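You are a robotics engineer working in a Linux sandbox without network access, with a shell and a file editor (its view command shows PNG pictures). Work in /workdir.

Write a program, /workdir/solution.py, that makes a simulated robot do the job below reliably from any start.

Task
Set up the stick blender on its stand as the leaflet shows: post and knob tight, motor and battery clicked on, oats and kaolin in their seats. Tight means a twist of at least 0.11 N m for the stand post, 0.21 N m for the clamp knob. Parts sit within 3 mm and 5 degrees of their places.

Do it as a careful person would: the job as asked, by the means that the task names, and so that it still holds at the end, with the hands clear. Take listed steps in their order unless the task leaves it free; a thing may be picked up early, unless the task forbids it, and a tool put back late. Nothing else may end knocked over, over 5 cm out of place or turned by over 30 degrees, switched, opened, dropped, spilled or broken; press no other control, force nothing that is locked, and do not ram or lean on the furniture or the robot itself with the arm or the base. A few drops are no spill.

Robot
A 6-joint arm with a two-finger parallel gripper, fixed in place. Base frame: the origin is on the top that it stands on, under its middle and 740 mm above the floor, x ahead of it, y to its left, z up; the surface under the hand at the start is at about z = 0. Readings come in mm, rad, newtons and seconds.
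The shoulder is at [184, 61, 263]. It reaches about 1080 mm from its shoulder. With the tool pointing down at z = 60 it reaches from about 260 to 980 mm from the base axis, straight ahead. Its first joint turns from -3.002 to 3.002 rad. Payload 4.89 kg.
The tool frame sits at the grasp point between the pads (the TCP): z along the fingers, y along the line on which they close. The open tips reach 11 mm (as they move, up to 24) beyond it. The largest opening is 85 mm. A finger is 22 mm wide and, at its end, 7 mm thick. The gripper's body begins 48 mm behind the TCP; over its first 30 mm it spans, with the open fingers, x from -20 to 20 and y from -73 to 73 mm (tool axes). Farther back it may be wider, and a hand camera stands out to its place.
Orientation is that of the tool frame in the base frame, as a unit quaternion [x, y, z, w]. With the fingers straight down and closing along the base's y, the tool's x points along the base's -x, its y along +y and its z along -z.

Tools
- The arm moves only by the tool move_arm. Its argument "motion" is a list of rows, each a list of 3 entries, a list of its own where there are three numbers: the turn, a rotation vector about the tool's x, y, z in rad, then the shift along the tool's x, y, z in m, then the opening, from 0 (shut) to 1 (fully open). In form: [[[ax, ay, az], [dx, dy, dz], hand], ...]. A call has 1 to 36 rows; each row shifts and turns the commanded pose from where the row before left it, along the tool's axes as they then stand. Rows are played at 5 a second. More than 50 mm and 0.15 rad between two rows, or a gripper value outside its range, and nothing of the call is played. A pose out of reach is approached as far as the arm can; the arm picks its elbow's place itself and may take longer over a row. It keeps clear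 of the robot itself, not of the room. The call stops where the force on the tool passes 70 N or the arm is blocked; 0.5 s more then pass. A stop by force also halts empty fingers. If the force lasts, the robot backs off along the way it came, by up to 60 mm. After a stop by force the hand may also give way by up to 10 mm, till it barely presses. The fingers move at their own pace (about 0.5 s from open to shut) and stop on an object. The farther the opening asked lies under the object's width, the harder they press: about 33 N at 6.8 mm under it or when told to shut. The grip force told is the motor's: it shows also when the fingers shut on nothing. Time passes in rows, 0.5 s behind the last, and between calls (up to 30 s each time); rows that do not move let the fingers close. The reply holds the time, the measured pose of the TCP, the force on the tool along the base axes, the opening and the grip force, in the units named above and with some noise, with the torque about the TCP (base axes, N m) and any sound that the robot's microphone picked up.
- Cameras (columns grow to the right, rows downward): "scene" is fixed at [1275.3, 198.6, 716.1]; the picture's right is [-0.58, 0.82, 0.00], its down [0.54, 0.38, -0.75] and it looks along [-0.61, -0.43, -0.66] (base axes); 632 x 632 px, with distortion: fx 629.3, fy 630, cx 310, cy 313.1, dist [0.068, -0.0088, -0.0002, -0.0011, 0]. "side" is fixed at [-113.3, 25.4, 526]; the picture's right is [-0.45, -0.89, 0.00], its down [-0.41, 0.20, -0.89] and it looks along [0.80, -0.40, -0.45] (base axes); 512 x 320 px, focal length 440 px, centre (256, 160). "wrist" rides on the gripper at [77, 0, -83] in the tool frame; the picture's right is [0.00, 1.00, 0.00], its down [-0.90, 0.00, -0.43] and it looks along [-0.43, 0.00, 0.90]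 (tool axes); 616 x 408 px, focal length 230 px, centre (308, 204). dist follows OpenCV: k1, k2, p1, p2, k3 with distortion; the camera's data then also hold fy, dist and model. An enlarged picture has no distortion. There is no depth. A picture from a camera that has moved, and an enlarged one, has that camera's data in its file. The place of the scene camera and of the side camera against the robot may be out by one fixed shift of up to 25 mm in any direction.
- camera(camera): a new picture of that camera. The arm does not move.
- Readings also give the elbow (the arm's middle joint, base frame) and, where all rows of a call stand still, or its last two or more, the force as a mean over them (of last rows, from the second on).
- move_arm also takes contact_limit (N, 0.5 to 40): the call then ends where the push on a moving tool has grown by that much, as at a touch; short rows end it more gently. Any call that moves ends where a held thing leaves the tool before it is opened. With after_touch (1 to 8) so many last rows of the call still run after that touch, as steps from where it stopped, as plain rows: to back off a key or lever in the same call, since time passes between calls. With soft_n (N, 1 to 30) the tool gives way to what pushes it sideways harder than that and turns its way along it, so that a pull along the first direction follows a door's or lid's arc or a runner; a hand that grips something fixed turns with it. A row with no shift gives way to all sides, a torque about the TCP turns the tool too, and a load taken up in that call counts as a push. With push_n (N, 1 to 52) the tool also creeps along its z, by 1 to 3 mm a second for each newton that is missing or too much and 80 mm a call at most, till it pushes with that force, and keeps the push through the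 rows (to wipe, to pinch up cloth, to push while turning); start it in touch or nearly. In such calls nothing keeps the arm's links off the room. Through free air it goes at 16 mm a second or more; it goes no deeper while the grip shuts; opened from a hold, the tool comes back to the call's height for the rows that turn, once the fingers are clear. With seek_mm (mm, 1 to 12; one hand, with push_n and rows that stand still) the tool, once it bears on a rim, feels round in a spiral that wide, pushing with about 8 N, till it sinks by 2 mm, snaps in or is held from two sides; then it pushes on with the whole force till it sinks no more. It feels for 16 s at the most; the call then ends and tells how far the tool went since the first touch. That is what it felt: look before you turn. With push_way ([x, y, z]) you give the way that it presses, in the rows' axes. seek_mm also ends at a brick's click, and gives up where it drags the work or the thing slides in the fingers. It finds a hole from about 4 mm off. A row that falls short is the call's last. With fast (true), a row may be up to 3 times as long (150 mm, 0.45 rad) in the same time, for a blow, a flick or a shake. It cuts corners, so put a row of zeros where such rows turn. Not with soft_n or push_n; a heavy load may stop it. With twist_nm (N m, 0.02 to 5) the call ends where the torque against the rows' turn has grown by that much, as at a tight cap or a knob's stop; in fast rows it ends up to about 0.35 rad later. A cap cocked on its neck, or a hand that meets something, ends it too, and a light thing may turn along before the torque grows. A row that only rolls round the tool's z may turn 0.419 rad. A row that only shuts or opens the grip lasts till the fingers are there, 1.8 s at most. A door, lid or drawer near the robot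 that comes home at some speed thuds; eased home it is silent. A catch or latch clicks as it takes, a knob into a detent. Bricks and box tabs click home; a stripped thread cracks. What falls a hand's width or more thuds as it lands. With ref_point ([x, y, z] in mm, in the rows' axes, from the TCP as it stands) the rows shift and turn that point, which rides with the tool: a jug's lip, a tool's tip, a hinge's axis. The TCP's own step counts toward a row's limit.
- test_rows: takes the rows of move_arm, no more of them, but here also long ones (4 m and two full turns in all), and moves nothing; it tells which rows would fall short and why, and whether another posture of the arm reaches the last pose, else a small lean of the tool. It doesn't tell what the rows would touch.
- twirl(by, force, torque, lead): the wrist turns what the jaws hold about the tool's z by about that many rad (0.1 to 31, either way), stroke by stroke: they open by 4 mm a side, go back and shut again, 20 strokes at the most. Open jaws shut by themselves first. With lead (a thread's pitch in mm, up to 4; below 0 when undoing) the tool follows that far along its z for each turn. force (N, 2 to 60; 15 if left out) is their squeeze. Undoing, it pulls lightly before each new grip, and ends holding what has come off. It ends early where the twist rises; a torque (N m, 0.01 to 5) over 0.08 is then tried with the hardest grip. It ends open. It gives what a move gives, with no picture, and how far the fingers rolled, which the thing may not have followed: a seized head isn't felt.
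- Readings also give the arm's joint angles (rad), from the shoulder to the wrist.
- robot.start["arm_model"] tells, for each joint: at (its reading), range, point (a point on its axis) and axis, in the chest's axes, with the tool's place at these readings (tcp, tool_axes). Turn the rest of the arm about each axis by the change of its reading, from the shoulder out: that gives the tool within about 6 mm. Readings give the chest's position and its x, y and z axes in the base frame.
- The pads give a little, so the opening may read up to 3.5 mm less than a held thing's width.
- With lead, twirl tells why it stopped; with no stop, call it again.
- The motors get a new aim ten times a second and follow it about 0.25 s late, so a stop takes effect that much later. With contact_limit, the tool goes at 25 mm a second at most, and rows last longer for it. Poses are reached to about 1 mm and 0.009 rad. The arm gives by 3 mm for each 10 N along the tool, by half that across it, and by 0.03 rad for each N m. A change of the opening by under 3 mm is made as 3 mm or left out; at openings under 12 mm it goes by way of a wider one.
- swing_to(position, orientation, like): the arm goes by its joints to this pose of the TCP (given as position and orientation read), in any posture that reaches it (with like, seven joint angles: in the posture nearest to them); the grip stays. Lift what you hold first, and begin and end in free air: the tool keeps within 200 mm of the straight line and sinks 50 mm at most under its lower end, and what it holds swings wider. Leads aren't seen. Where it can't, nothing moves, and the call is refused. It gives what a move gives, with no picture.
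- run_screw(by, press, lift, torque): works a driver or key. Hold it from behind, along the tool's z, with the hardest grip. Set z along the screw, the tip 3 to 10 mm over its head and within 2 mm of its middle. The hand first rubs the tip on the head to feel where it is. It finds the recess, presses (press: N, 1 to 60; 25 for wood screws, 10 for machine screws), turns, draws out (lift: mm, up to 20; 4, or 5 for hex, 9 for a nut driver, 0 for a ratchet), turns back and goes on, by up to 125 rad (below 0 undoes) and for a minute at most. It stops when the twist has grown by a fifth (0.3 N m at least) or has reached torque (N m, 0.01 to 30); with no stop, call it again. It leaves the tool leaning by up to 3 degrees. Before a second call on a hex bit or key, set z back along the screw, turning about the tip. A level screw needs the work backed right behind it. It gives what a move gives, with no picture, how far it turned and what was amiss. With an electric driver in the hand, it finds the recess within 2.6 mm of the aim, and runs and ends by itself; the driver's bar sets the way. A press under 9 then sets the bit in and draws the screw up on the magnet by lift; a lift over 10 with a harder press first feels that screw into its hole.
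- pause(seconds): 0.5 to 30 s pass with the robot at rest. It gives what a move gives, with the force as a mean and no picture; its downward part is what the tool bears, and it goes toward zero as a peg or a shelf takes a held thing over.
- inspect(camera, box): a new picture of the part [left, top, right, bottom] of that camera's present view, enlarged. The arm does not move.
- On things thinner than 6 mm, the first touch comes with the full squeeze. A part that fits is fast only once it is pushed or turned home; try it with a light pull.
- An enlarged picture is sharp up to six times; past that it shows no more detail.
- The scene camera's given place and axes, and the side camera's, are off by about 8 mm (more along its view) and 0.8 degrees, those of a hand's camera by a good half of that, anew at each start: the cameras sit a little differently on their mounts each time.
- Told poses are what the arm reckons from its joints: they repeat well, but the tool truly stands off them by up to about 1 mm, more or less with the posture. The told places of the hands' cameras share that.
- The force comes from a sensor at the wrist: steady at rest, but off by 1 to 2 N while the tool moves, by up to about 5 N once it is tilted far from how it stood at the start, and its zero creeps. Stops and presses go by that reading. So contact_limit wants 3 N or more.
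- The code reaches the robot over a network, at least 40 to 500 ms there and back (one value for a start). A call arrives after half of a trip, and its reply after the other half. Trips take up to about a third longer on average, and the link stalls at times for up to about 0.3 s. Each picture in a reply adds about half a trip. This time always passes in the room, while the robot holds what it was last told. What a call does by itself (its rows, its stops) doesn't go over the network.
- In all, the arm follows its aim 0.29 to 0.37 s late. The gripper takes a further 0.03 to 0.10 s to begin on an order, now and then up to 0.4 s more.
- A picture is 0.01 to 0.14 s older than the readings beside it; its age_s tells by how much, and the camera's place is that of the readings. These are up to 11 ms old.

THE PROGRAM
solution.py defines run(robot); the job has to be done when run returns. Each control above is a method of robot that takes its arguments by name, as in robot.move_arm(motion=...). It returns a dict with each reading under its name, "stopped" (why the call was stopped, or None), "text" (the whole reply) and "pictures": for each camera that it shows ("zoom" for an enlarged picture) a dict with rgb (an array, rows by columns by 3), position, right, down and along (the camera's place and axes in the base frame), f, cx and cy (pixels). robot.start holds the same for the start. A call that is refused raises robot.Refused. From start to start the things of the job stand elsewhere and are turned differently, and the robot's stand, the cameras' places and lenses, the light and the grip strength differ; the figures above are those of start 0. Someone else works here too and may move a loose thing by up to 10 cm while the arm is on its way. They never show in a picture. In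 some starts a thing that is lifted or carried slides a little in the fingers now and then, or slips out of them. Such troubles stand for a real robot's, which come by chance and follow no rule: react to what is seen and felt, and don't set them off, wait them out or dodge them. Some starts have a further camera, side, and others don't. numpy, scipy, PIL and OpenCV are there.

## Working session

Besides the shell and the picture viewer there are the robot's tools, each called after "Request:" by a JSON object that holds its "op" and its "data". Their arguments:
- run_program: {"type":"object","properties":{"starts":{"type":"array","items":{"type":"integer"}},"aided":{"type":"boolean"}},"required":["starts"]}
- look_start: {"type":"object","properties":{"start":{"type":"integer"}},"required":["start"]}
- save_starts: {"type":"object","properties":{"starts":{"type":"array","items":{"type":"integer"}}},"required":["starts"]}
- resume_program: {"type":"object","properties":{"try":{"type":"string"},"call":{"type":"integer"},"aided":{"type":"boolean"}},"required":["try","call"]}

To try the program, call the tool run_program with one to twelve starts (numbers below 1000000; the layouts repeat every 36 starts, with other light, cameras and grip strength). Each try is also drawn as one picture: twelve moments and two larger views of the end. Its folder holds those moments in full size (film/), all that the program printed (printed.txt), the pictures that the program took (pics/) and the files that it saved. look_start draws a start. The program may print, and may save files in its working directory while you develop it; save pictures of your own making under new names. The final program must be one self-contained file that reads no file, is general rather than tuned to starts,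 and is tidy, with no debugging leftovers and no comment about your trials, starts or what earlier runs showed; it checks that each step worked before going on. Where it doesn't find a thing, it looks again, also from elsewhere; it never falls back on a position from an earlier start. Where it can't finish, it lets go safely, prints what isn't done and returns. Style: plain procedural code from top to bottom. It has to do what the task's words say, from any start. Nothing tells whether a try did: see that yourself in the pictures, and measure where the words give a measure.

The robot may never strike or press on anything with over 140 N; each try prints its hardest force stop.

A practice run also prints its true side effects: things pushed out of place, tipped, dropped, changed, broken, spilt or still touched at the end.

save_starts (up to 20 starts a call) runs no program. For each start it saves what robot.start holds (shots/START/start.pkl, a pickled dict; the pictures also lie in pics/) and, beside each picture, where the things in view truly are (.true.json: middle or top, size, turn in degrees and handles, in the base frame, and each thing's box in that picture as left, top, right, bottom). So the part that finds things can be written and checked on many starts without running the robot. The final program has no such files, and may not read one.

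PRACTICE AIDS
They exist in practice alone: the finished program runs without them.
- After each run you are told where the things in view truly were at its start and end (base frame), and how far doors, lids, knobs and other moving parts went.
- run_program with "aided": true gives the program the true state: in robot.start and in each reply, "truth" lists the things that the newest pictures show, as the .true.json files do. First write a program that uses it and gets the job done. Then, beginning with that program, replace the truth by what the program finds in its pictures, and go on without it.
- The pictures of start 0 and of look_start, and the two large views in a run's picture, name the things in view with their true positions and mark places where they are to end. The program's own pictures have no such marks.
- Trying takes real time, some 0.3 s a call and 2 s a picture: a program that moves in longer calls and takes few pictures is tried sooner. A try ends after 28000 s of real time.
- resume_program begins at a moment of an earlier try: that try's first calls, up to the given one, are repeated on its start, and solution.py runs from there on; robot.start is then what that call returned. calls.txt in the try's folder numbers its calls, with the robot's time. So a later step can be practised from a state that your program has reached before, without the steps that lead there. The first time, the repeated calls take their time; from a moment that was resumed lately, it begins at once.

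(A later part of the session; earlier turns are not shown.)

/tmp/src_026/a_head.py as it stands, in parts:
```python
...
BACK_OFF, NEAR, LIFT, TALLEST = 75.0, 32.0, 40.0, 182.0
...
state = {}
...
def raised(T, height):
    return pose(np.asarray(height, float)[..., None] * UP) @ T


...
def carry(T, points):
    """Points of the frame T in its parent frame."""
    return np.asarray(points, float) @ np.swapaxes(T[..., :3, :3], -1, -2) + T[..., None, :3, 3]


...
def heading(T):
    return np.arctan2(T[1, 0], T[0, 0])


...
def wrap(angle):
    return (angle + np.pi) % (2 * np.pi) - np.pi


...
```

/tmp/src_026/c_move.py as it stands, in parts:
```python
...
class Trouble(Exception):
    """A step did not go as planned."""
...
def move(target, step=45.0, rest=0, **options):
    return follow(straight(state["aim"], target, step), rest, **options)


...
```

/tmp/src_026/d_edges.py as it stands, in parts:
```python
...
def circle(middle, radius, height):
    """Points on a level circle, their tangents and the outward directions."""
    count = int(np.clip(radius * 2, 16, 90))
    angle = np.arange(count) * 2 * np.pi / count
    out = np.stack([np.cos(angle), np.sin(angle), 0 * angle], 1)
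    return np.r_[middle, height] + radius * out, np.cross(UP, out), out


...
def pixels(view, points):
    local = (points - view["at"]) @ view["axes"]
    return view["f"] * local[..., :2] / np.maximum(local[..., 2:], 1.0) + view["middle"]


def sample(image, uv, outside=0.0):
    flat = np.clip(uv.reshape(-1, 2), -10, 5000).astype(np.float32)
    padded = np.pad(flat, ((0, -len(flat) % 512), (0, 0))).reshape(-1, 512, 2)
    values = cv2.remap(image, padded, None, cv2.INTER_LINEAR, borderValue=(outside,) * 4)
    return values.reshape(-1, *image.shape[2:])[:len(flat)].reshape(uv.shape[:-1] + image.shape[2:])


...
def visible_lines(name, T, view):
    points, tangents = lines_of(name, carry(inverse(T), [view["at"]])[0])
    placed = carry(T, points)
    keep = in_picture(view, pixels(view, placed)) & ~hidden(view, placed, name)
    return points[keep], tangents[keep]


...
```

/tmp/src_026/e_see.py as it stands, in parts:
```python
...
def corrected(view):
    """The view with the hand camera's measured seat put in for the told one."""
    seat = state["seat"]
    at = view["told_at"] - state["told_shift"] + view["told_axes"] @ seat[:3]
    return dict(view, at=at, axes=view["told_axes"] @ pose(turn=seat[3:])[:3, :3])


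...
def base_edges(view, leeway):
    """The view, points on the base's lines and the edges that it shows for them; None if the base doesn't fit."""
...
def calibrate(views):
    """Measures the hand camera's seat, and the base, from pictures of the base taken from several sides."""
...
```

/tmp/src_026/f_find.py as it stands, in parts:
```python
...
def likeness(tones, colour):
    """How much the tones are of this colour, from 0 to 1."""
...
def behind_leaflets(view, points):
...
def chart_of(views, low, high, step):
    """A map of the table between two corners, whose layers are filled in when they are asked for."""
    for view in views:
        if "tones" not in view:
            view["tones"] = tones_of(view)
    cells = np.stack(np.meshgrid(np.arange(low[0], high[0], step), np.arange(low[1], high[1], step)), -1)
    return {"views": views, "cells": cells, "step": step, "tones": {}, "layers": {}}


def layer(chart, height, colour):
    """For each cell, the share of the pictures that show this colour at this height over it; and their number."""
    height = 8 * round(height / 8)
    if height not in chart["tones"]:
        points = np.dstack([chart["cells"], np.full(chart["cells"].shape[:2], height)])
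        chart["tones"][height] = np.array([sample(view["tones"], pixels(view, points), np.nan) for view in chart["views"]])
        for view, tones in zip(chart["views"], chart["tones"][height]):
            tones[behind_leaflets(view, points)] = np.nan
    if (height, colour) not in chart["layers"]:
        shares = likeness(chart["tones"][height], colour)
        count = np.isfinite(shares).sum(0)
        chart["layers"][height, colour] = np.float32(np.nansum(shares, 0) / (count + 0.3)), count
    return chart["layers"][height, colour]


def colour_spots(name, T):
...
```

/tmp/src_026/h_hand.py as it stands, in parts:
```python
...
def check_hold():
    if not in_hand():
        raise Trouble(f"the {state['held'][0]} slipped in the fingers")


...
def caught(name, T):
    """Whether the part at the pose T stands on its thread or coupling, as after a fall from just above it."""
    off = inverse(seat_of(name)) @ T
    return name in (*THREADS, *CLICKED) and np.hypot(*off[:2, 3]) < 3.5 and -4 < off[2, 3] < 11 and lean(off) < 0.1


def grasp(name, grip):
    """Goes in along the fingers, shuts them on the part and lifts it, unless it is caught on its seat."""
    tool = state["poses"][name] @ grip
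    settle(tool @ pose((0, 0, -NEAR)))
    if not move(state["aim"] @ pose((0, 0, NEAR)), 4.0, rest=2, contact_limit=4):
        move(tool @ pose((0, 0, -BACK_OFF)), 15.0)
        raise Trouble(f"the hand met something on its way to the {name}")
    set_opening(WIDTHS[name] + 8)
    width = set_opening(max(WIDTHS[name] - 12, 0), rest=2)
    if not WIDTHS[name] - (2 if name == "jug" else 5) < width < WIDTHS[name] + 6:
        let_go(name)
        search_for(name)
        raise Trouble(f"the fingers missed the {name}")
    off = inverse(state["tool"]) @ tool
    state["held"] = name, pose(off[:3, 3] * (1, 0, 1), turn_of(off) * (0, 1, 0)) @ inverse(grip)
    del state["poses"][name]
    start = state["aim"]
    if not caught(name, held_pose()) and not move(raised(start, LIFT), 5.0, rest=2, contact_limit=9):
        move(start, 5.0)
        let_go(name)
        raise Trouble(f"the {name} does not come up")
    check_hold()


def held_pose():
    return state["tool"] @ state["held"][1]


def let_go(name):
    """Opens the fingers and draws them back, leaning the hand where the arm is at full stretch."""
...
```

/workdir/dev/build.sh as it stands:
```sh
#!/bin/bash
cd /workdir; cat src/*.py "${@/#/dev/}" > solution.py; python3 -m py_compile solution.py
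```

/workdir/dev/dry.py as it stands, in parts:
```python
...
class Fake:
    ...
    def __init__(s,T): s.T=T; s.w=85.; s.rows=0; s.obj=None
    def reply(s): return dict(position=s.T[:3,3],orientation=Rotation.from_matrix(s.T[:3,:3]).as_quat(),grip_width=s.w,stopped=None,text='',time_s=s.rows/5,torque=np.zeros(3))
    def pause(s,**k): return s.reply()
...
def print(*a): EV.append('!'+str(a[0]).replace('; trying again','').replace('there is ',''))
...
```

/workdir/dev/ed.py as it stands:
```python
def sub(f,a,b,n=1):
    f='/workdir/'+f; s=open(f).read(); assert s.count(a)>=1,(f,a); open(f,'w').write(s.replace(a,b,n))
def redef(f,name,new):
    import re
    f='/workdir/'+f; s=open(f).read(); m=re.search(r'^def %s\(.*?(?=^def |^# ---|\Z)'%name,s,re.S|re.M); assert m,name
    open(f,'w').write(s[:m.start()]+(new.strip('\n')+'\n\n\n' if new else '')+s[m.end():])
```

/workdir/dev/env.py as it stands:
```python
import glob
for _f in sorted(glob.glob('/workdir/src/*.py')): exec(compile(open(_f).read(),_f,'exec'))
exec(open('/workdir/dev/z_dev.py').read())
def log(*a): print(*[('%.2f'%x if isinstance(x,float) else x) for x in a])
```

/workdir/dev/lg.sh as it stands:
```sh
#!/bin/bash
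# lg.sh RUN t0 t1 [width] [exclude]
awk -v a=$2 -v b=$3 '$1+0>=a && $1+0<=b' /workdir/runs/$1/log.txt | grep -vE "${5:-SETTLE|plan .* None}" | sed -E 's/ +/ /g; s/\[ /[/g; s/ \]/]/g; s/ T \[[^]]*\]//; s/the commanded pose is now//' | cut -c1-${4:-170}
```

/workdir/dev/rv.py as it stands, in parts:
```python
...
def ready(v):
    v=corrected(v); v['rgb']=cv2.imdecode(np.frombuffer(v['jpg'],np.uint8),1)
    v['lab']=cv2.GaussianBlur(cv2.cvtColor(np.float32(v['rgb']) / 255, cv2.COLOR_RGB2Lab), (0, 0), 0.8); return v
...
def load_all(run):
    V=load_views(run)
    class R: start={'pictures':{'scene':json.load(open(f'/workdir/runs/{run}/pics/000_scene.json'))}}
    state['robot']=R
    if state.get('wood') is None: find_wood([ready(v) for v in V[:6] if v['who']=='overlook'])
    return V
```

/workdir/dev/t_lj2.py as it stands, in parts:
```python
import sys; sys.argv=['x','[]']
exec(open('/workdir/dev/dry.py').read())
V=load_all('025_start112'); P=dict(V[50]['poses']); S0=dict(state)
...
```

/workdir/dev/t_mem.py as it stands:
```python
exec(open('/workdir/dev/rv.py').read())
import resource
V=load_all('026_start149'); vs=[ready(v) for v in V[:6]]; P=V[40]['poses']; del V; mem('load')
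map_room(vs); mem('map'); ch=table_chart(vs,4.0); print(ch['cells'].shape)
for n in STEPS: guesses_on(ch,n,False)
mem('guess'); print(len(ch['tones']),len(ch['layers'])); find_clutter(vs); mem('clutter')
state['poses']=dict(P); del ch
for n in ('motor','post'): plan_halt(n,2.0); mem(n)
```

```bash
cd /workdir; dev/lg.sh 026_start155 1500 1560 200 "SETTLE|plan .* None|settle" | tail -22; dev/lg.sh 026_start155 1005 1028 200 "SETTLE|plan .* None" | tail -12
```

```text
1500.4 travel<go_to_see [625. -362.4 184.3] F [0.16, 0.07, -1.16] w 85.20 
1500.4 fit on_table motor share 0.77 at [500.93 -360.29 0.] moved [1.7 0.48 0.] turn [0. 0. 0.]
1500.4 BUTTONS -0.00 [500. -360. 58. 90. 0.]
1500.4 plan motor pick [500.93 -360.29 82.] [-0. -0. -1.] place [686.61 -257.16 268.] [0. 0. -1.] 1.05
1505.6 set_opening<approach [625. -362.4 184.3] F [-0.05, 0.28, -0.95] w 61.20 
1515.0 travel<approach [514.1 -366.7 235.8] F [0.2, -0.6, -0.8] w 61.20 
1518.3 travel<approach [500.4 -360.6 157.1] F [-0.29, -0.35, -0.52] w 60.90 
1518.3 fit on_table motor share 0.75 at [499.99 -360.25 0.] moved [-0.95 0.04 0.] turn [0. 0. 0.]
1522.4 move<approach [500.4 -360.6 157.2] F [-0.6, 0.1, -0.3] w 61.20 
1526.1 move<approach [500.4 -360.8 114.1] F [-0.2, -0.57, 0.24] w 60.90 
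1526.1 fit on_table motor share 0.75 at [499.82 -360.06 0.] moved [-0.16 0.19 0.] turn [0. 0. 0.]
1540.6 move<grasp [500.7 -359.7 82.5] F [-0.45, -0.36, -0.01] w 60.90 
1542.6 set_opening<grasp [500.7 -359.6 81.6] F [-0.53, -0.37, 0.05] w 54.10 
1544.9 set_opening<grasp [500.5 -359.4 81.8] F [-1.34, 0.74, 0.86] w 45.60 
1547.2 move<grasp [500.5 -359.6 94.4] F [-0.5, 0.0, -0.4] w 47.30 stopped in row 5: the force on the tool changed by as much as was asked; th 
1549.3 move<grasp [500.2 -359. 90.5] F [-4.2, 6.2, 23.3] w 45.20 
1552.2 set_opening<let_go [500.2 -359. 90.5] F [-0.01, 0.05, 0.01] w 61.20 
1555.1 move<let_go [500.3 -359. 155.9] F [-0.24, -0.47, -0.96] w 61.20 
1557.3 set_opening<open_wide [500.3 -359. 155.8] F [-0.14, -0.74, -1.22] w 85.20 
1557.3 PRINT the motor does not come up; trying again
1557.3 ## recover motor
1559.7 recover<h [500.3 -359. 155.8] F [-0.13, -0.78, -1.23] w 85.20 
1005.3 move<lower [722.8 -254.3 271.5] F [-1.1, 0.7, 0.7] w 18.00 
1008.8 move<lower [723.4 -254. 233.9] F [-0.5, 0.5, 0.8] w 18.00 
1011.0 move<settle [723.5 -254. 233.7] F [-0.52, 0.42, 0.89] w 18.00 
1013.1 move<settle [723.6 -255.4 232.8] F [-0.38, 0.39, 0.66] w 18.00 
1018.0 move<lower [723.8 -255.2 203.] F [-1.3, 0.3, 1.5] w 18.00 stopped in row 17: the force on the tool changed by as much as was asked; t 
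1018.0 fit in_hand holder share 0.73 at [686.36 -257.12 173.88] moved [-0.05 0.06 -0.03] turn [-0.16 -0.01 -0.1]
1018.0 fit in_hand holder share 0.76 at [686.32 -257.12 173.84] moved [-0.08 0.06 -0.08] turn [-0.43 0.57 -0.14]
1018.0 HIGH holder 9.95
1023.5 press<h [723.7 -254.7 193.2] F [-1.18, 0.38, 2.24] w 18.00 
1023.5 PRESSED (8,) {} [686.65 -256.25 164.51] False
1025.8 set_opening<let_go [723.5 -255. 192.1] F [-0.63, 0.22, 1.39] w 33.20 
```

```bash
cd /workdir; for d in runs/02[1-6]_start*; do [ -f $d/state.pkl ] || continue; n=$(grep -c "do_step" $d/log.txt); s=$(grep -B1 -E "PRINT the [a-z]+ (has left the fingers|slipped)" $d/log.txt | grep -v "^--" | paste - - | sed -E 's/^ *[0-9.]+ ([a-z_]+<[a-z_]+) +\[ *[-0-9.]+ +[-0-9.]+ +([-0-9]+).*PRINT the ([a-z]+).*/\3:\1@\2/' | cut -c1-40 | tr '\n' ' '); echo -n "${d:5}($n) $s; "; done | sed 's/_start/_/g'
```

```text
021_10(7) ; 021_11(10) ; 021_13(10) post:move<grasp@175 ; 021_16(5) ; 021_17(10) ; 021_40(7) ; 021_43(1) ; 021_51(7) ; 021_8(10) ; 021_9(10) ; 023_18(10) ; 023_19(10) ; 023_21(0) ; 023_48(10) motor:move<grasp@68 battery:travel<bring@268 ; 023_50(10) ; 023_52(10) post:travel<set_down@256 ; 023_76(1) post:travel<set_down@291 ; 023_79(10) ; 023_82(10) ; 023_87(9) post:move<grasp@177 shaft:travel<bring@376 ; 025_112(2) post:move<grasp@176  532.8 travel<<genexpr> [ 718.1 -293.9   ; 025_115(10)  246.6 travel<<genexpr> [ 870.2 -388.3   ; 025_120(10) ; 025_123(10) ; 025_58(10)  269.9 travel<<genexpr> [ 812.8 -326.7   ; 025_59(10) ; 025_74(1) ; 025_81(0) ; 025_86(0) ; 025_93(10)  193.0 travel<<genexpr> [ 674.2 -174.5   ; 026_115(10) 1378.5 travel<<genexpr> [ 745.7 -156.9   ; 026_145(10) ; 026_149(10) ; 026_152(10)  712.5 travel<<genexpr> [ 827.7 -211.4   1041.6 travel<<genexpr> [ 598.5 -161.5   1608.0 travel<<genexpr>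 [1014.9  -73.2   1795.1 travel<<genexpr> [762.3 -39.6 222 ; 026_155(10)  633.8 travel<<genexpr> [ 802.8 -240.9   ; 
```

```bash
cd /workdir; python3 - <<'EOF'
exec(open('dev/ed.py').read())
redef('src/f_find.py','layer','''
def layer(chart, height, colour):
    """For each cell, the share of the pictures that show this colour at this height over it; and their number."""
    height = 8 * round(height / 8)
    if (height, colour) not in chart["layers"]:
        points = np.dstack([chart["cells"], np.full(chart["cells"].shape[:2], height)])
        total, count = np.zeros(points.shape[:2], np.float32), np.zeros(points.shape[:2], np.uint8)
        for view in chart["views"]:
            shares = likeness(sample(view["tones"], pixels(view, points), np.nan), colour)
            seen = np.isfinite(shares) & ~behind_leaflets(view, points)
            total += np.where(seen, shares, 0)
            count += seen
        chart["layers"][height, colour] = total / (count + np.float32(0.3)), count
    return chart["layers"][height, colour]
''')
sub('src/f_find.py','"step": step, "tones": {}, "layers": {}}','"step": step, "layers": {}}')
sub('src/h_hand.py','''    start = state["aim"]
    if not caught(name, held_pose()) and not move(raised(start, LIFT), 5.0, rest=2, contact_limit=9):
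        move(start, 5.0)
        let_go(name)
        raise Trouble(f"the {name} does not come up")
    check_hold()
''','''    if not caught(name, held_pose()):
        lift(name)
    check_hold()
''')
sub('src/h_hand.py','''def grasp(name, grip):''','''def lift(name):
    """Lifts the held part off the table; a mere jolt on the way does not count as a hindrance."""
    start, load = state["aim"], np.array(state["reply"]["force"])
    for _ in range(3):
        if move(raised(start, LIFT), 5.0, rest=2, contact_limit=9):
            return
        if np.linalg.norm(state["reply"]["force"] - load) > 6:
            break
    move(start, 3.0, contact_limit=15)
    let_go(name)
    raise Trouble(f"the {name} does not come up")


def grasp(name, grip):''')
sub('dev/dry.py',"torque=np.zeros(3))","torque=np.zeros(3),force=np.zeros(3))")
sub('dev/t_mem.py',"len(ch['tones']),","")
EOF
time python3 dev/t_mem.py; grep -n "force" runs/026_start149/calls.txt | head -3
```

```text
load 139 35779
map 183 43479
(230, 343, 2)
guess 183 46477
28
clutter 200 43536
motor 200 43768
post 200 45040
real	0m20.971s
user	0m22.513s
sys	0m0.525s
```

```bash
cd /workdir; dev/build.sh z_dev.py; rm -rf /tmp/src_027; cp -r src /tmp/src_027
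```

```text
(no output)
```

Request:
{"op": "run_program", "data": {"starts": [24,25,26,27,28,29,30,31,32,33]}}

```text
start 24: the program ran to its end; ended at 1293 s after 525 calls; force stops 0; side effects: none; picture: runs/027_start24/film.png
truly, at the start (base frame, mm): blender stand base middle [696.0, -289.0, 15.0], turned 17.0 degrees; blending jug middle [952.0, -324.0, 60.0], turned -7.0 degrees; stand blender shaft middle [931.0, -147.0, 90.0], turned -179.0 degrees; splash lid middle [477.0, -349.0, 17.0], turned -174.0 degrees; holder arm middle [512.0, -195.0, 7.0], turned -4.0 degrees; oats dose jar middle [311.0, -211.0, 28.0], turned 168.0 degrees; kaolin dose jar middle [377.0, -80.0, 28.0], turned 150.0 degrees; stand post middle [574.0, 6.0, 13.0], turned -80.0 degrees; clamp knob middle [660.0, -46.0, 11.0], turned -46.0 degrees; blender motor middle [789.0, -42.0, 23.0], turned -52.0 degrees; battery pack middle [363.0, -373.0, 22.0], turned -73.0 degrees; letter a block middle [255.0, -133.0, 12.0], turned 180.0 degrees; letter n block middle [255.0, -198.0, 12.0], turned -90.0 degrees; letter t block middle [200.0, -133.0, 12.0], turned 180.0 degrees; letter l block middle [200.0, -198.0, 12.0], turned 0.0 degrees
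truly, at the end (base frame, mm): blender stand base middle [695.0, -289.0, 15.0], turned 17.0 degrees; blending jug middle [644.0, -332.0, 76.0], turned 20.0 degrees; stand blender shaft middle [650.0, -330.0, 110.0], turned 154.0 degrees; splash lid middle [650.0, -330.0, 147.0], turned -158.0 degrees; holder arm middle [638.0, -295.0, 171.0], turned 18.0 degrees; oats dose jar middle [783.0, -300.0, 44.0], turned -85.0 degrees; kaolin dose jar middle [759.0, -220.0, 44.0], turned -103.0 degrees; stand post middle [623.0, -249.0, 104.0], turned -57.0 degrees; clamp knob middle [623.0, -249.0, 189.0], turned -90.0 degrees; blender motor middle [650.0, -330.0, 244.0], turned 17.0 degrees; battery pack middle [650.0, -330.0, 313.0], turned -56.0 degrees
truly, parts that move: light switch rocker turns from -7 (shut) to 7 (open) degrees: 7 at the start, 7 to 7 on the way, 7 at the end
The blender is set up.

start 25: the program ran to its end; ended at 1488 s after 555 calls; force stops 0; side effects: none; picture: runs/027_start25/film.png
truly, at the start (base frame, mm): blender stand base middle [722.0, -67.0, 15.0], turned 149.0 degrees; blending jug middle [1007.0, -322.0, 60.0], turned 95.0 degrees; stand blender shaft middle [949.0, -172.0, 90.0], turned -177.0 degrees; splash lid middle [704.0, -292.0, 17.0], turned 98.0 degrees; holder arm middle [508.0, -268.0, 7.0], turned 99.0 degrees; oats dose jar middle [281.0, -285.0, 28.0], turned -68.0 degrees; kaolin dose jar middle [465.0, -186.0, 28.0], turned 179.0 degrees; stand post middle [639.0, -411.0, 13.0], turned 5.0 degrees; clamp knob middle [593.0, -351.0, 11.0], turned 95.0 degrees; blender motor middle [1044.0, -64.0, 23.0], turned 46.0 degrees; battery pack middle [416.0, -101.0, 22.0], turned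 93.0 degrees
truly, at the end (base frame, mm): blender stand base middle [722.0, -67.0, 15.0], turned 149.0 degrees; blending jug middle [789.0, -77.0, 76.0], turned 150.0 degrees; stand blender shaft middle [785.0, -76.0, 110.0], turned -177.0 degrees; splash lid middle [785.0, -76.0, 147.0], turned 112.0 degrees; holder arm middle [765.0, -107.0, 171.0], turned 148.0 degrees; oats dose jar middle [671.0, 6.0, 44.0], turned 96.0 degrees; kaolin dose jar middle [630.0, -65.0, 44.0], turned -123.0 degrees; stand post middle [740.0, -148.0, 104.0], turned 134.0 degrees; clamp knob middle [740.0, -148.0, 189.0], turned 152.0 degrees; blender motor middle [785.0, -76.0, 244.0], turned 149.0 degrees; battery pack middle [785.0, -76.0, 313.0], turned 62.0 degrees
truly, parts that move: light switch rocker turns from -7 (shut) to 7 (open) degrees: 7 at the start, 7 to 7 on the way, 7 at the end
The blender is set up.

start 26: the program ran to its end; ended at 1327 s after 508 calls; force stops 0; side effects: none; picture: runs/027_start26/film.png
truly, at the start (base frame, mm): blender stand base middle [642.0, -302.0, 15.0], turned 179.0 degrees; blending jug middle [894.0, -382.0, 60.0], turned 89.0 degrees; stand blender shaft middle [873.0, -222.0, 90.0], turned -177.0 degrees; splash lid middle [346.0, -498.0, 17.0], turned 42.0 degrees; holder arm middle [556.0, -60.0, 7.0], turned -133.0 degrees; oats dose jar middle [345.0, -144.0, 28.0], turned 61.0 degrees; kaolin dose jar middle [392.0, -241.0, 28.0], turned 4.0 degrees; stand post middle [558.0, -448.0, 13.0], turned -167.0 degrees; clamp knob middle [709.0, -151.0, 11.0], turned -30.0 degrees; blender motor middle [866.0, -112.0, 23.0], turned -67.0 degrees; battery pack middle [280.0, -254.0, 22.0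], turned 16.0 degrees; letter a block middle [205.0, -183.0, 12.0], turned 180.0 degrees; letter n block middle [205.0, -248.0, 12.0], turned -90.0 degrees; letter t block middle [150.0, -183.0, 12.0], turned 180.0 degrees; letter l block middle [150.0, -248.0, 12.0], turned 0.0 degrees
truly, at the end (base frame, mm): blender stand base middle [642.0, -302.0, 15.0], turned 179.0 degrees; blending jug middle [706.0, -278.0, 76.0], turned 180.0 degrees; stand blender shaft middle [701.0, -278.0, 110.0], turned -178.0 degrees; splash lid middle [701.0, -279.0, 147.0], turned 85.0 degrees; holder arm middle [700.0, -315.0, 171.0], turned 179.0 degrees; oats dose jar middle [562.0, -266.0, 44.0], turned -75.0 degrees; kaolin dose jar middle [561.0, -347.0, 44.0], turned -12.0 degrees; stand post middle [699.0, -363.0, 104.0], turned -16.0 degrees; clamp knob middle [699.0, -363.0, 189.0], turned -75.0 degrees; blender motor middle [701.0, -278.0, 244.0], turned 179.0 degrees; battery pack middle [701.0, -278.0, 313.0], turned 15.0 degrees
truly, parts that move: light switch rocker turns from -7 (shut) to 7 (open) degrees: 7 at the start, 7 to 7 on the way, 7 at the end
The blender is set up.

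start 27: the program ran to its end; ended at 1322 s after 492 calls; force stops 0; side effects: none; picture: runs/027_start27/film.png
truly, at the start (base frame, mm): blender stand base middle [705.0, -356.0, 15.0], turned 175.0 degrees; blending jug middle [948.0, -370.0, 60.0], turned 90.0 degrees; stand blender shaft middle [948.0, -212.0, 90.0], turned -178.0 degrees; splash lid middle [409.0, -484.0, 17.0], turned -111.0 degrees; holder arm middle [347.0, -144.0, 7.0], turned 36.0 degrees; oats dose jar middle [444.0, -323.0, 28.0], turned 46.0 degrees; kaolin dose jar middle [287.0, -354.0, 28.0], turned -8.0 degrees; stand post middle [678.0, -176.0, 88.0], turned -176.0 degrees; clamp knob middle [665.0, -107.0, 11.0], turned -115.0 degrees; blender motor middle [782.0, -166.0, 23.0], turned -173.0 degrees; battery pack middle [481.0, -126.0, 22.0], turned 164.0 degrees; letter n block middle [255.0, -248.0, 12.0], turned -90.0 degrees; letter a block middle [255.0, -183.0, 12.0], turned 180.0 degrees; letter l block middle [200.0, -248.0, 12.0], turned 0.0 degrees; letter t block middle [200.0, -183.0, 12.0], turned 180.0 degrees; lock wedge middle [145.0, -293.0, 11.0], turned 180.0 degrees
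truly, at the end (base frame, mm): blender stand base middle [705.0, -356.0, 15.0], turned 175.0 degrees; blending jug middle [770.0, -336.0, 76.0], turned 175.0 degrees; stand blender shaft middle [765.0, -336.0, 110.0], turned 162.0 degrees; splash lid middle [765.0, -336.0, 147.0], turned -85.0 degrees; holder arm middle [761.0, -372.0, 171.0], turned 175.0 degrees; oats dose jar middle [627.0, -312.0, 44.0], turned 70.0 degrees; kaolin dose jar middle [621.0, -395.0, 44.0], turned 2.0 degrees; stand post middle [757.0, -421.0, 104.0], turned 179.0 degrees; clamp knob middle [757.0, -421.0, 189.0], turned -164.0 degrees; blender motor middle [765.0, -336.0, 244.0], turned 174.0 degrees; battery pack middle [765.0, -336.0, 313.0], turned 159.0 degrees
truly, parts that move: light switch rocker turns from -7 (shut) to 7 (open) degrees: 7 at the start, 7 to 7 on the way, 7 at the end
The blender is set up.

start 28: the program ran to its end; ended at 1439 s after 551 calls; force stops 0; side effects: none; picture: runs/027_start28/film.png
truly, at the start (base frame, mm): blender stand base middle [655.0, -287.0, 15.0], turned -84.0 degrees; blending jug middle [880.0, -348.0, 60.0], turned 7.0 degrees; stand blender shaft middle [876.0, -182.0, 90.0], turned -158.0 degrees; splash lid middle [405.0, -339.0, 17.0], turned -175.0 degrees; holder arm middle [398.0, -99.0, 7.0], turned 129.0 degrees; oats dose jar middle [329.0, -500.0, 28.0], turned 26.0 degrees; kaolin dose jar middle [215.0, -273.0, 28.0], turned 157.0 degrees; stand post middle [276.0, -64.0, 13.0], turned 90.0 degrees; clamp knob middle [595.0, -89.0, 11.0], turned 29.0 degrees; blender motor middle [818.0, -66.0, 23.0], turned 80.0 degrees; battery pack middle [511.0, -186.0, 22.0], turned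 20.0 degrees
truly, at the end (base frame, mm): blender stand base middle [655.0, -287.0, 15.0], turned -84.0 degrees; blending jug middle [624.0, -228.0, 76.0], turned -83.0 degrees; stand blender shaft middle [624.0, -232.0, 110.0], turned -179.0 degrees; splash lid middle [624.0, -233.0, 147.0], turned -153.0 degrees; holder arm middle [661.0, -228.0, 171.0], turned -83.0 degrees; oats dose jar middle [627.0, -371.0, 44.0], turned -149.0 degrees; kaolin dose jar middle [709.0, -362.0, 44.0], turned 177.0 degrees; stand post middle [709.0, -223.0, 104.0], turned -60.0 degrees; clamp knob middle [709.0, -223.0, 189.0], turned 111.0 degrees; blender motor middle [624.0, -232.0, 244.0], turned -81.0 degrees; battery pack middle [624.0, -232.0, 313.0], turned -30.0 degrees
truly, parts that move: light switch rocker turns from -7 (shut) to 7 (open) degrees: 7 at the start, 7 to 7 on the way, 7 at the end
The blender is set up.

start 29: the program ran to its end; ended at 1400 s after 528 calls; force stops 0; side effects: none; picture: runs/027_start29/film.png
truly, at the start (base frame, mm): blender stand base middle [636.0, -321.0, 15.0], turned -177.0 degrees; blending jug middle [950.0, -392.0, 60.0], turned 89.0 degrees; stand blender shaft middle [795.0, -115.0, 90.0], turned -172.0 degrees; splash lid middle [436.0, -410.0, 17.0], turned -177.0 degrees; holder arm middle [425.0, -247.0, 7.0], turned 146.0 degrees; oats dose jar middle [380.0, -560.0, 28.0], turned -172.0 degrees; kaolin dose jar middle [224.0, -325.0, 28.0], turned -21.0 degrees; stand post middle [409.0, -135.0, 13.0], turned 180.0 degrees; clamp knob middle [575.0, -96.0, 11.0], turned 17.0 degrees; blender motor middle [806.0, -320.0, 23.0], turned -88.0 degrees; battery pack middle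 [322.0, -369.0, 22.0], turned -61.0 degrees
truly, at the end (base frame, mm): blender stand base middle [636.0, -321.0, 15.0], turned -177.0 degrees; blending jug middle [699.0, -292.0, 76.0], turned -177.0 degrees; stand blender shaft middle [693.0, -292.0, 110.0], turned 162.0 degrees; splash lid middle [694.0, -293.0, 147.0], turned -159.0 degrees; holder arm middle [695.0, -329.0, 171.0], turned -177.0 degrees; oats dose jar middle [553.0, -289.0, 44.0], turned -169.0 degrees; kaolin dose jar middle [558.0, -372.0, 44.0], turned 12.0 degrees; stand post middle [697.0, -378.0, 104.0], turned 168.0 degrees; clamp knob middle [697.0, -378.0, 189.0], turned -41.0 degrees; blender motor middle [693.0, -292.0, 244.0], turned -177.0 degrees; battery pack middle [693.0, -292.0, 313.0], turned -28.0 degrees
truly, parts that move: light switch rocker turns from -7 (shut) to 7 (open) degrees: 7 at the start, 7 to 7 on the way, 7 at the end
The blender is set up.

start 30: the program ran to its end; ended at 1034 s after 367 calls; force stops 0; side effects: none; picture: runs/027_start30/film.png
truly, at the start (base frame, mm): blender stand base middle [743.0, -272.0, 15.0], turned -179.0 degrees; blending jug middle [995.0, -368.0, 60.0], turned -165.0 degrees; stand blender shaft middle [930.0, -192.0, 90.0], turned -174.0 degrees; splash lid middle [544.0, -384.0, 17.0], turned -179.0 degrees; holder arm middle [624.0, -80.0, 7.0], turned -73.0 degrees; oats dose jar middle [412.0, -544.0, 28.0], turned 63.0 degrees; kaolin dose jar middle [389.0, -263.0, 28.0], turned 2.0 degrees; stand post middle [379.0, -364.0, 13.0], turned -42.0 degrees; clamp knob middle [465.0, -143.0, 11.0], turned -99.0 degrees; blender motor middle [1066.0, -165.0, 23.0], turned -113.0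 degrees; battery pack middle [483.0, -233.0, 22.0], turned 139.0 degrees
truly, at the end (base frame, mm): blender stand base middle [743.0, -272.0, 15.0], turned -180.0 degrees; blending jug middle [806.0, -245.0, 76.0], turned -180.0 degrees; stand blender shaft middle [800.0, -246.0, 110.0], turned 171.0 degrees; splash lid middle [801.0, -247.0, 147.0], turned -163.0 degrees; holder arm middle [801.0, -284.0, 171.0], turned 180.0 degrees; oats dose jar middle [412.0, -544.0, 28.0], turned 63.0 degrees; kaolin dose jar middle [389.0, -263.0, 28.0], turned 2.0 degrees; stand post middle [801.0, -332.0, 104.0], turned 136.0 degrees; clamp knob middle [801.0, -332.0, 189.0], turned -143.0 degrees; blender motor middle [1066.0, -165.0, 23.0], turned -113.0 degrees; battery pack middle [483.0, -233.0, 22.0], turned 139.0 degrees
truly, parts that move: light switch rocker turns from -7 (shut) to 7 (open) degrees: 7 at the start, 7 to 7 on the way, 7 at the end
there is no way to take the motor; trying again
there is no way to take the motor; trying again
there is no way to take the motor; trying again
there is no way to take the motor; trying again
there is no way to take the motor; trying again
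there is no way to take the motor; trying again
there is no way to take the motor; trying again
Stopped: the motor could not be put on
Not done: motor, battery, oats, kaolin

start 31: the program ran to its end; ended at 300 s after 104 calls; force stops 0; side effects: none; picture: runs/027_start31/film.png
truly, at the start (base frame, mm): blender stand base middle [597.0, -318.0, 15.0], turned 180.0 degrees; blending jug middle [822.0, -371.0, 60.0], turned 102.0 degrees; stand blender shaft middle [827.0, -170.0, 90.0], turned 173.0 degrees; splash lid middle [379.0, -419.0, 17.0], turned 179.0 degrees; holder arm middle [358.0, -308.0, 7.0], turned 88.0 degrees; oats dose jar middle [395.0, -221.0, 28.0], turned -32.0 degrees; kaolin dose jar middle [488.0, -135.0, 28.0], turned 74.0 degrees; stand post middle [178.0, -320.0, 13.0], turned 1.0 degrees; clamp knob middle [500.0, -455.0, 11.0], turned -63.0 degrees; blender motor middle [618.0, -106.0, 23.0], turned -56.0 degrees; battery pack middle [355.0, -140.0, 22.0], turned -30.0 degrees; letter a block middle [155.0, -183.0, 12.0], turned 180.0 degrees; letter n block middle [155.0, -248.0, 12.0], turned -90.0 degrees; letter t block middle [100.0, -183.0, 12.0], turned 180.0 degrees
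truly, at the end (base frame, mm): blender stand base middle [597.0, -318.0, 15.0], turned 180.0 degrees; blending jug middle [822.0, -371.0, 60.0], turned 102.0 degrees; stand blender shaft middle [827.0, -170.0, 90.0], turned 173.0 degrees; splash lid middle [379.0, -419.0, 17.0], turned 179.0 degrees; holder arm middle [358.0, -308.0, 7.0], turned 88.0 degrees; oats dose jar middle [395.0, -221.0, 28.0], turned -32.0 degrees; kaolin dose jar middle [488.0, -135.0, 28.0], turned 74.0 degrees; stand post middle [178.0, -320.0, 13.0], turned 1.0 degrees; clamp knob middle [500.0, -455.0, 11.0], turned -63.0 degrees; blender motor middle [618.0, -106.0, 23.0], turned -56.0 degrees; battery pack middle [355.0, -140.0, 22.0], turned -30.0 degrees
truly, parts that move: light switch rocker turns from -7 (shut) to 7 (open) degrees: 7 at the start, 7 to 7 on the way, 7 at the end
Stopped: the base or its leaflet is not to be found
Not done: post, jug, shaft, lid, holder, knob, motor, battery, oats, kaolin

start 32: the program ran to its end; ended at 1362 s after 558 calls; force stops 0; side effects: none; picture: runs/027_start32/film.png
truly, at the start (base frame, mm): blender stand base middle [798.0, -282.0, 15.0], turned 171.0 degrees; blending jug middle [1054.0, -319.0, 60.0], turned -92.0 degrees; stand blender shaft middle [1013.0, -143.0, 90.0], turned 180.0 degrees; splash lid middle [590.0, -353.0, 17.0], turned 179.0 degrees; holder arm middle [800.0, -50.0, 7.0], turned -87.0 degrees; oats dose jar middle [484.0, -66.0, 28.0], turned -44.0 degrees; kaolin dose jar middle [652.0, -67.0, 28.0], turned -16.0 degrees; stand post middle [447.0, -312.0, 13.0], turned -146.0 degrees; clamp knob middle [585.0, -116.0, 11.0], turned 19.0 degrees; blender motor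 middle [952.0, -25.0, 23.0], turned -118.0 degrees; battery pack middle [504.0, -197.0, 22.0], turned -37.0 degrees; letter a block middle [355.0, -133.0, 12.0], turned -180.0 degrees
truly, at the end (base frame, mm): blender stand base middle [798.0, -282.0, 15.0], turned 171.0 degrees; blending jug middle [863.0, -268.0, 76.0], turned 171.0 degrees; stand blender shaft middle [860.0, -267.0, 110.0], turned 171.0 degrees; splash lid middle [860.0, -267.0, 147.0], turned -167.0 degrees; holder arm middle [853.0, -303.0, 171.0], turned 171.0 degrees; oats dose jar middle [724.0, -235.0, 44.0], turned -34.0 degrees; kaolin dose jar middle [711.0, -316.0, 44.0], turned -75.0 degrees; stand post middle [845.0, -351.0, 104.0], turned 111.0 degrees; clamp knob middle [845.0, -351.0, 189.0], turned -50.0 degrees; blender motor middle [860.0, -267.0, 244.0], turned 171.0 degrees; battery pack middle [860.0, -267.0, 313.0], turned -16.0 degrees
truly, parts that move: light switch rocker turns from -7 (shut) to 7 (open) degrees: 7 at the start, 7 to 7 on the way, 7 at the end
the post slipped in the fingers; trying again
the motor has left the fingers; trying again
The blender is set up.

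start 33: the program ran to its end; ended at 1379 s after 553 calls; force stops 0; side effects: none; picture: runs/027_start33/film.png
truly, at the start (base frame, mm): blender stand base middle [681.0, -263.0, 15.0], turned -92.0 degrees; blending jug middle [990.0, -319.0, 60.0], turned 93.0 degrees; stand blender shaft middle [835.0, -299.0, 90.0], turned 174.0 degrees; splash lid middle [446.0, -361.0, 17.0], turned -173.0 degrees; holder arm middle [374.0, -199.0, 7.0], turned -101.0 degrees; oats dose jar middle [504.0, -193.0, 28.0], turned -37.0 degrees; kaolin dose jar middle [381.0, -538.0, 28.0], turned 60.0 degrees; stand post middle [775.0, -57.0, 13.0], turned -20.0 degrees; clamp knob middle [619.0, -60.0, 11.0], turned 163.0 degrees; blender motor middle [1004.0, -138.0, 23.0], turned -64.0 degrees; battery pack middle [447.0, 2.0, 22.0], turned -143.0 degrees
truly, at the end (base frame, mm): blender stand base middle [681.0, -263.0, 15.0], turned -92.0 degrees; blending jug middle [658.0, -200.0, 76.0], turned -92.0 degrees; stand blender shaft middle [657.0, -204.0, 110.0], turned 172.0 degrees; splash lid middle [657.0, -206.0, 147.0], turned -145.0 degrees; holder arm middle [694.0, -205.0, 171.0], turned -92.0 degrees; oats dose jar middle [642.0, -342.0, 44.0], turned 51.0 degrees; kaolin dose jar middle [725.0, -345.0, 44.0], turned -17.0 degrees; stand post middle [742.0, -207.0, 104.0], turned 164.0 degrees; clamp knob middle [742.0, -207.0, 189.0], turned -155.0 degrees; blender motor middle [657.0, -204.0, 244.0], turned -92.0 degrees; battery pack middle [657.0, -204.0, 313.0], turned -174.0 degrees
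truly, parts that move: light switch rocker turns from -7 (shut) to 7 (open) degrees: 7 at the start, 7 to 7 on the way, 7 at the end
The blender is set up.
```

```bash
cd /workdir; cat dev/fin.py; grep -HE "leant|hardest" runs/027*/log.txt | sed -E 's/ +/ /g' | cut -c1-220 | head; grep -H "TIGHT" runs/027*/log.txt | grep -v True; dev/lg.sh 027_start31 0 120 150 | head -40; cat dev/t_ov.py
```

```text
# fin.py RUN... : end offsets from the dev log's last truth
exec(open('/workdir/dev/rv.py').read())
import sys
for run in sys.argv[1:]:
    st=pickle.load(open(f'/workdir/runs/{run}/state.pkl','rb')); tr=st['truth']; b=tr['base']; B=pose((*b[:2],0),(0,0,np.radians(b[3]))); out=[]
    for n in st['done']:
        t=tr[n]; want={'jug':(-57.6-4.5,-25),'holder':(-57.6,-25+37.25)}.get(n,STEPS[n][0]); o=carry(inverse(B),[t[:3]])[0][:2]-want
        out.append('%s %.1f,%.1f'%(n[:3],*o)+(' y%d'%((t[3]-b[3]+180)%360-180) if n in('jug','holder','motor') else '')+(' t%d'%t[4] if t[4] else ''))
    print(run,' | '.join(out))
 0.0 <module><_run_code [437. -87.2 269.4] F [0.0, 0.0, 0.0] w 85.10 
 1.5 move<survey [436.7 -86.9 429.8] F [-0.3, 0.0, -0.6] w 85.10 
 8.1 travel<overlook [529.7 -29.4 480.1] F [-0.13, 0.6, -0.91] w 85.10 
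 11.0 travel<overlook [526.3 -149.6 480.3] F [-0.43, 0.22, -0.43] w 85.10 
 13.8 travel<overlook [483.6 -265.4 480.5] F [-0.04, 1.08, -0.92] w 85.10 
 16.6 travel<overlook [397.9 -355.7 480.4] F [-0.13, 0.46, -0.41] w 85.10 
 19.3 travel<overlook [289.2 -410.1 479.9] F [0.33, 1.1, -0.75] w 85.10 
 21.9 travel<overlook [160.8 -377.5 479.3] F [0.34, 0.99, -0.59] w 85.10 
 21.9 fit map_room leaflet share 0.36 at [599.16 -488.75 0.] moved [-0.84 -1.96 0.] turn [0. 0. -0.54]
 21.9 fit map_room leaflet share 0.34 at [-14.71 -413.24 0.] moved [1.29 9.54 0.] turn [0. 0. 2.31]
 21.9 fit on_table base share 0.35 at [592.69 -312. 0.] moved [0.69 -1.22 0.] turn [0. 0. -0.58]
 37.9 travel<measure_base [621.3 -214. 261.3] F [0.33, 0.09, -0.28] w 85.10 
 40.3 travel<measure_base [717. -323.2 228.3] F [-0.27, 0.03, 0.83] w 85.10 
 44.2 travel<measure_base [600. -292.3 229.8] F [-0.05, 0.16, -0.19] w 85.10 
 46.9 travel<measure_base [549.1 -428.8 228.9] F [-0.92, -0.19, 0.07] w 85.10 
 50.9 travel<measure_base [492.5 -404.5 269.4] F [-0.36, 0.09, -0.35] w 85.10 
 54.0 travel<measure_base [660.8 -195.9 246.1] F [0.24, 0.53, -0.03] w 85.10 
 57.0 travel<measure_base [708.7 -380.8 246.8] F [-0.54, 0.55, 0.58] w 85.10 
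 59.9 travel<measure_base [524.5 -427.3 245.3] F [-0.76, -0.09, -0.53] w 85.10 
 63.0 travel<measure_base [624. -179.4 269.2] F [-0.02, 0.09, -0.19] w 85.10 
 67.2 travel<measure_base [650.3 -229.3 239.1] F [0.39, 0.53, -0.1] w 85.10 
 69.8 travel<measure_base [604.4 -295.2 340.6] F [-0.25, 0.25, 0.22] w 85.10 
 107.6 travel<overlook [527.4 -28.9 419.1] F [-0.07, 0.5, -0.94] w 85.10 
 110.3 travel<overlook [526.5 -149.1 419.6] F [-0.34, 0.16, -0.34] w 85.10 
 113.2 travel<overlook [483.9 -266.3 419.7] F [0.32, 0.89, -0.44] w 85.10 
 116.2 travel<overlook [397.7 -354.8 419.6] F [-0.05, 0.7, -0.38] w 85.10 
 118.8 travel<overlook [289.6 -409.4 420.3] F [0.43, 1.25, -0.65] w 85.10 
exec(open('/workdir/dev/rv.py').read())
import sys
V=load_views(sys.argv[1]); ims=[]
for v in [v for v in V if v['who']=='overlook'][:6]:
    v=ready(v); im=v['rgb'][:,:,::-1].copy()
    for l in state['leaflets']:
        c=carry(l@LEAFLET_BOARD,np.array([(-1,-1,0),(1,-1,0),(1,1,0),(-1,1,0)])*(*LEAFLET_HALF,0))
        if ((c-v['at'])@v['axes'][:,2]>20).all(): cv2.polylines(im,[np.int32(pixels(v,c))],True,(0,0,255),2)
    T,h=state['table']; c=carry(T,np.vstack([np.linspace(a,b,60) for a,b in zip(*[np.roll(np.array([(-1,-1,0),(1,-1,0),(1,1,0),(-1,1,0)])*(*h,0),k,0) for k in(0,1)])]))
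    for p in pixels(v,c[(c-v['at'])@v['axes'][:,2]>20]): cv2.circle(im,tuple(np.int32(np.clip(p,-999,9999))),2,(255,0,0),-1)
    ims.append(cv2.resize(im,(410,272),interpolation=cv2.INTER_AREA))
while len(ims)<6: ims.append(0*ims[0])
print([(l[:2,3],round(np.degrees(heading(l)))) for l in state['leaflets']],state['table'][0][:2,3],np.degrees(heading(state['table'][0])),state['table'][1],state.get('wood'))
cv2.imwrite('/tmp/b.png',np.vstack([np.hstack(ims[:3]),np.hstack(ims[3:])]))
```

```bash
cd /workdir; cat > dev/t_c31.py <<'EOF'
exec(open('/workdir/dev/rv.py').read())
import sys
V=load_all(sys.argv[1]); M=[v for v in V if v['who']=='measure_base'][:11]
print('final seat',state['seat']); state['seat']=np.zeros(6); state['poses']=dict(M[0]['poses']); base=state['poses']['base']; print(base[:3,3],np.degrees(heading(base)))
vs=[ready(v) for v in M]; state['told_shift']=np.mean([v['shift'] for v in vs],0); ims=[]
ft=fit
def fit(*a,**k):
    T,s=ft(*a,**k); state['last']=T,s; return T,s
for v in vs:
    v=corrected(v); m=base_edges(v,21); T,s=state['last']; print('%.2f'%s,T[:3,3]-base[:3,3],'%.1f'%np.degrees(wrap(heading(T)-heading(base))),'grain %.2f'%v['grain'])
    im=v['rgb'][:,:,::-1].copy()
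    for u in pixels(v,carry(T,visible_lines('base',T,v)[0])): cv2.circle(im,(int(u[0]*8),int(u[1]*8)),7,(0,0,255),-1,cv2.LINE_AA,3)
    ims.append(im)
cv2.imwrite('/tmp/a.png',np.vstack([np.hstack(ims[k:k+3]) for k in(0,4)]))
EOF
python3 dev/t_c31.py 027_start31
```

```text
final seat [  3.01  -1.53 -11.96   0.01   0.    -0.01]
[ 592.69 -312.      0.  ] 179.41912339629394
0.77 [-5.41 -1.66 -9.02] 0.1 grain 1.14
0.82 [-10.    -1.28  -2.85] 0.2 grain 1.07
0.80 [ -2.   -13.78  -8.67] 0.1 grain 0.98
0.87 [  0.21  -7.49 -11.9 ] 0.3 grain 0.97
0.78 [ 12.96 -14.79  -8.99] 0.1 grain 1.21
0.77 [  9.17 -19.1   -5.94] 0.4 grain 1.19
0.81 [  5.3  -10.47 -12.32] 0.3 grain 1.25
0.73 [14.66 -8.4  -9.42] -0.1 grain 1.30
0.77 [ 10.81 -14.17  -8.69] 0.1 grain 1.19
0.82 [ 10.41  -4.48 -11.99] 0.2 grain 1.07
0.85 [13.43  1.07 -9.12] 0.1 grain 1.06
```

View /tmp/a.png

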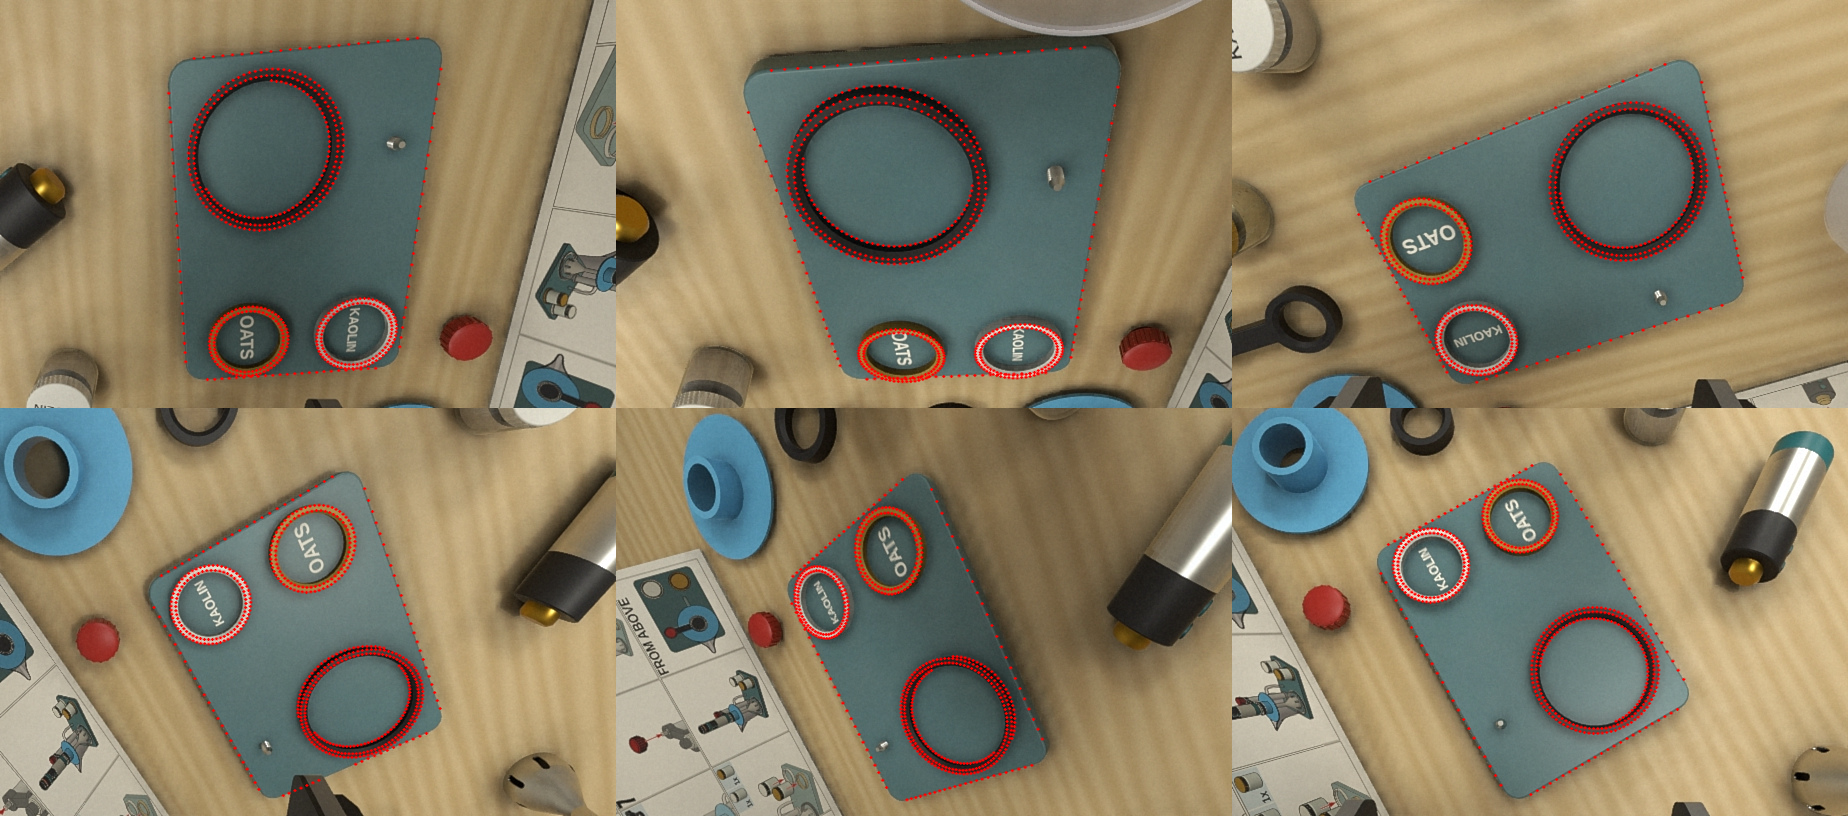

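```bash
cd /workdir; cat > dev/t_c31b.py <<'EOF'
exec(open('/workdir/dev/rv.py').read())
import sys
ls=least_squares
def least_squares(f,x,**k):
    r=ls(f,x,**k)
    if len(x)>12: state['vals']=r.x; state['st']=(r.status,r.nfev)
    return r
for run in sys.argv[1:]:
  V=load_all(run); A=[v for v in V if v['who']=='measure_base']
  for M in [A[k:k+11] for k in range(0,len(A),11)][:2]:
    state['seat']=np.zeros(6); state['poses']=dict(M[0]['poses']); vs=[ready(v) for v in M]
    ok=calibrate(vs); x=state['vals']; print(run,ok,state['st'],state['seat'][:3],state['seat'][3:]*1000,state['poses']['base'][:2,3],'stray max %.2f rms %.2f'%(np.abs(x[9:]).max(),x[9:].std()),'told',state['told_shift'])
    if not ok: print(x[9:].reshape(-1,3).T)
EOF
python3 dev/t_c31b.py 027_start31 027_start24 027_start28 027_start33 027_start25
```

```text
027_start31 False (2, 7) [  2.81  -1.53 -11.87] [ 9.51  3.42 -7.11] [ 597.29 -317.91] stray max 1.59 rms 0.67 told [ 0.42  0.77 -2.88]
[[ 0.27 -1.59  0.22  0.32  0.78 -0.22 -1.2   0.77  0.48 -0.    0.17]
 [-0.22  0.07 -0.15  1.21 -0.08 -1.55  0.71  1.25 -0.44 -1.03  0.22]
 [ 0.17  0.81  0.29  0.58  0.05  0.53  0.57  0.51  0.11  0.3   0.17]]
027_start31 False (2, 7) [  2.9   -1.52 -11.92] [ 9.59  3.28 -7.32] [ 597.32 -317.89] stray max 1.66 rms 0.69 told [ 0.37  0.73 -2.91]
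[[ 0.35 -1.64  0.11  0.43  0.58  0.13 -1.33  0.8   0.41 -0.19  0.37]
 [-0.25 -0.05 -0.19  1.36 -0.09 -1.66  0.37  1.42 -0.31 -0.86  0.25]
 [ 0.2   0.74  0.19  0.55  0.09  0.63  0.56  0.54  0.01  0.52  0.18]]
027_start24 True (2, 6) [-0.09  1.83  4.42] [ 2.18 -3.59 -4.29] [ 696.44 -290.45] stray max 0.59 rms 0.29 told [0.04 0.74 0.11]
027_start28 True (2, 8) [ 3.35  4.55 -4.15] [  3.08   6.36 -10.91] [ 654.2  -287.37] stray max 0.57 rms 0.23 told [-1.01  0.48 -0.14]
027_start33 True (2, 6) [1.51 1.95 7.24] [-9.97 -3.    4.2 ] [ 681.06 -262.17] stray max 0.66 rms 0.25 told [-0.4   0.93  0.06]
027_start25 True (2, 7) [-4.68 -3.27  5.15] [2.19 3.57 6.53] [722.27 -67.07] stray max 0.32 rms 0.17 told [-0.69 -0.75 -0.17]
```

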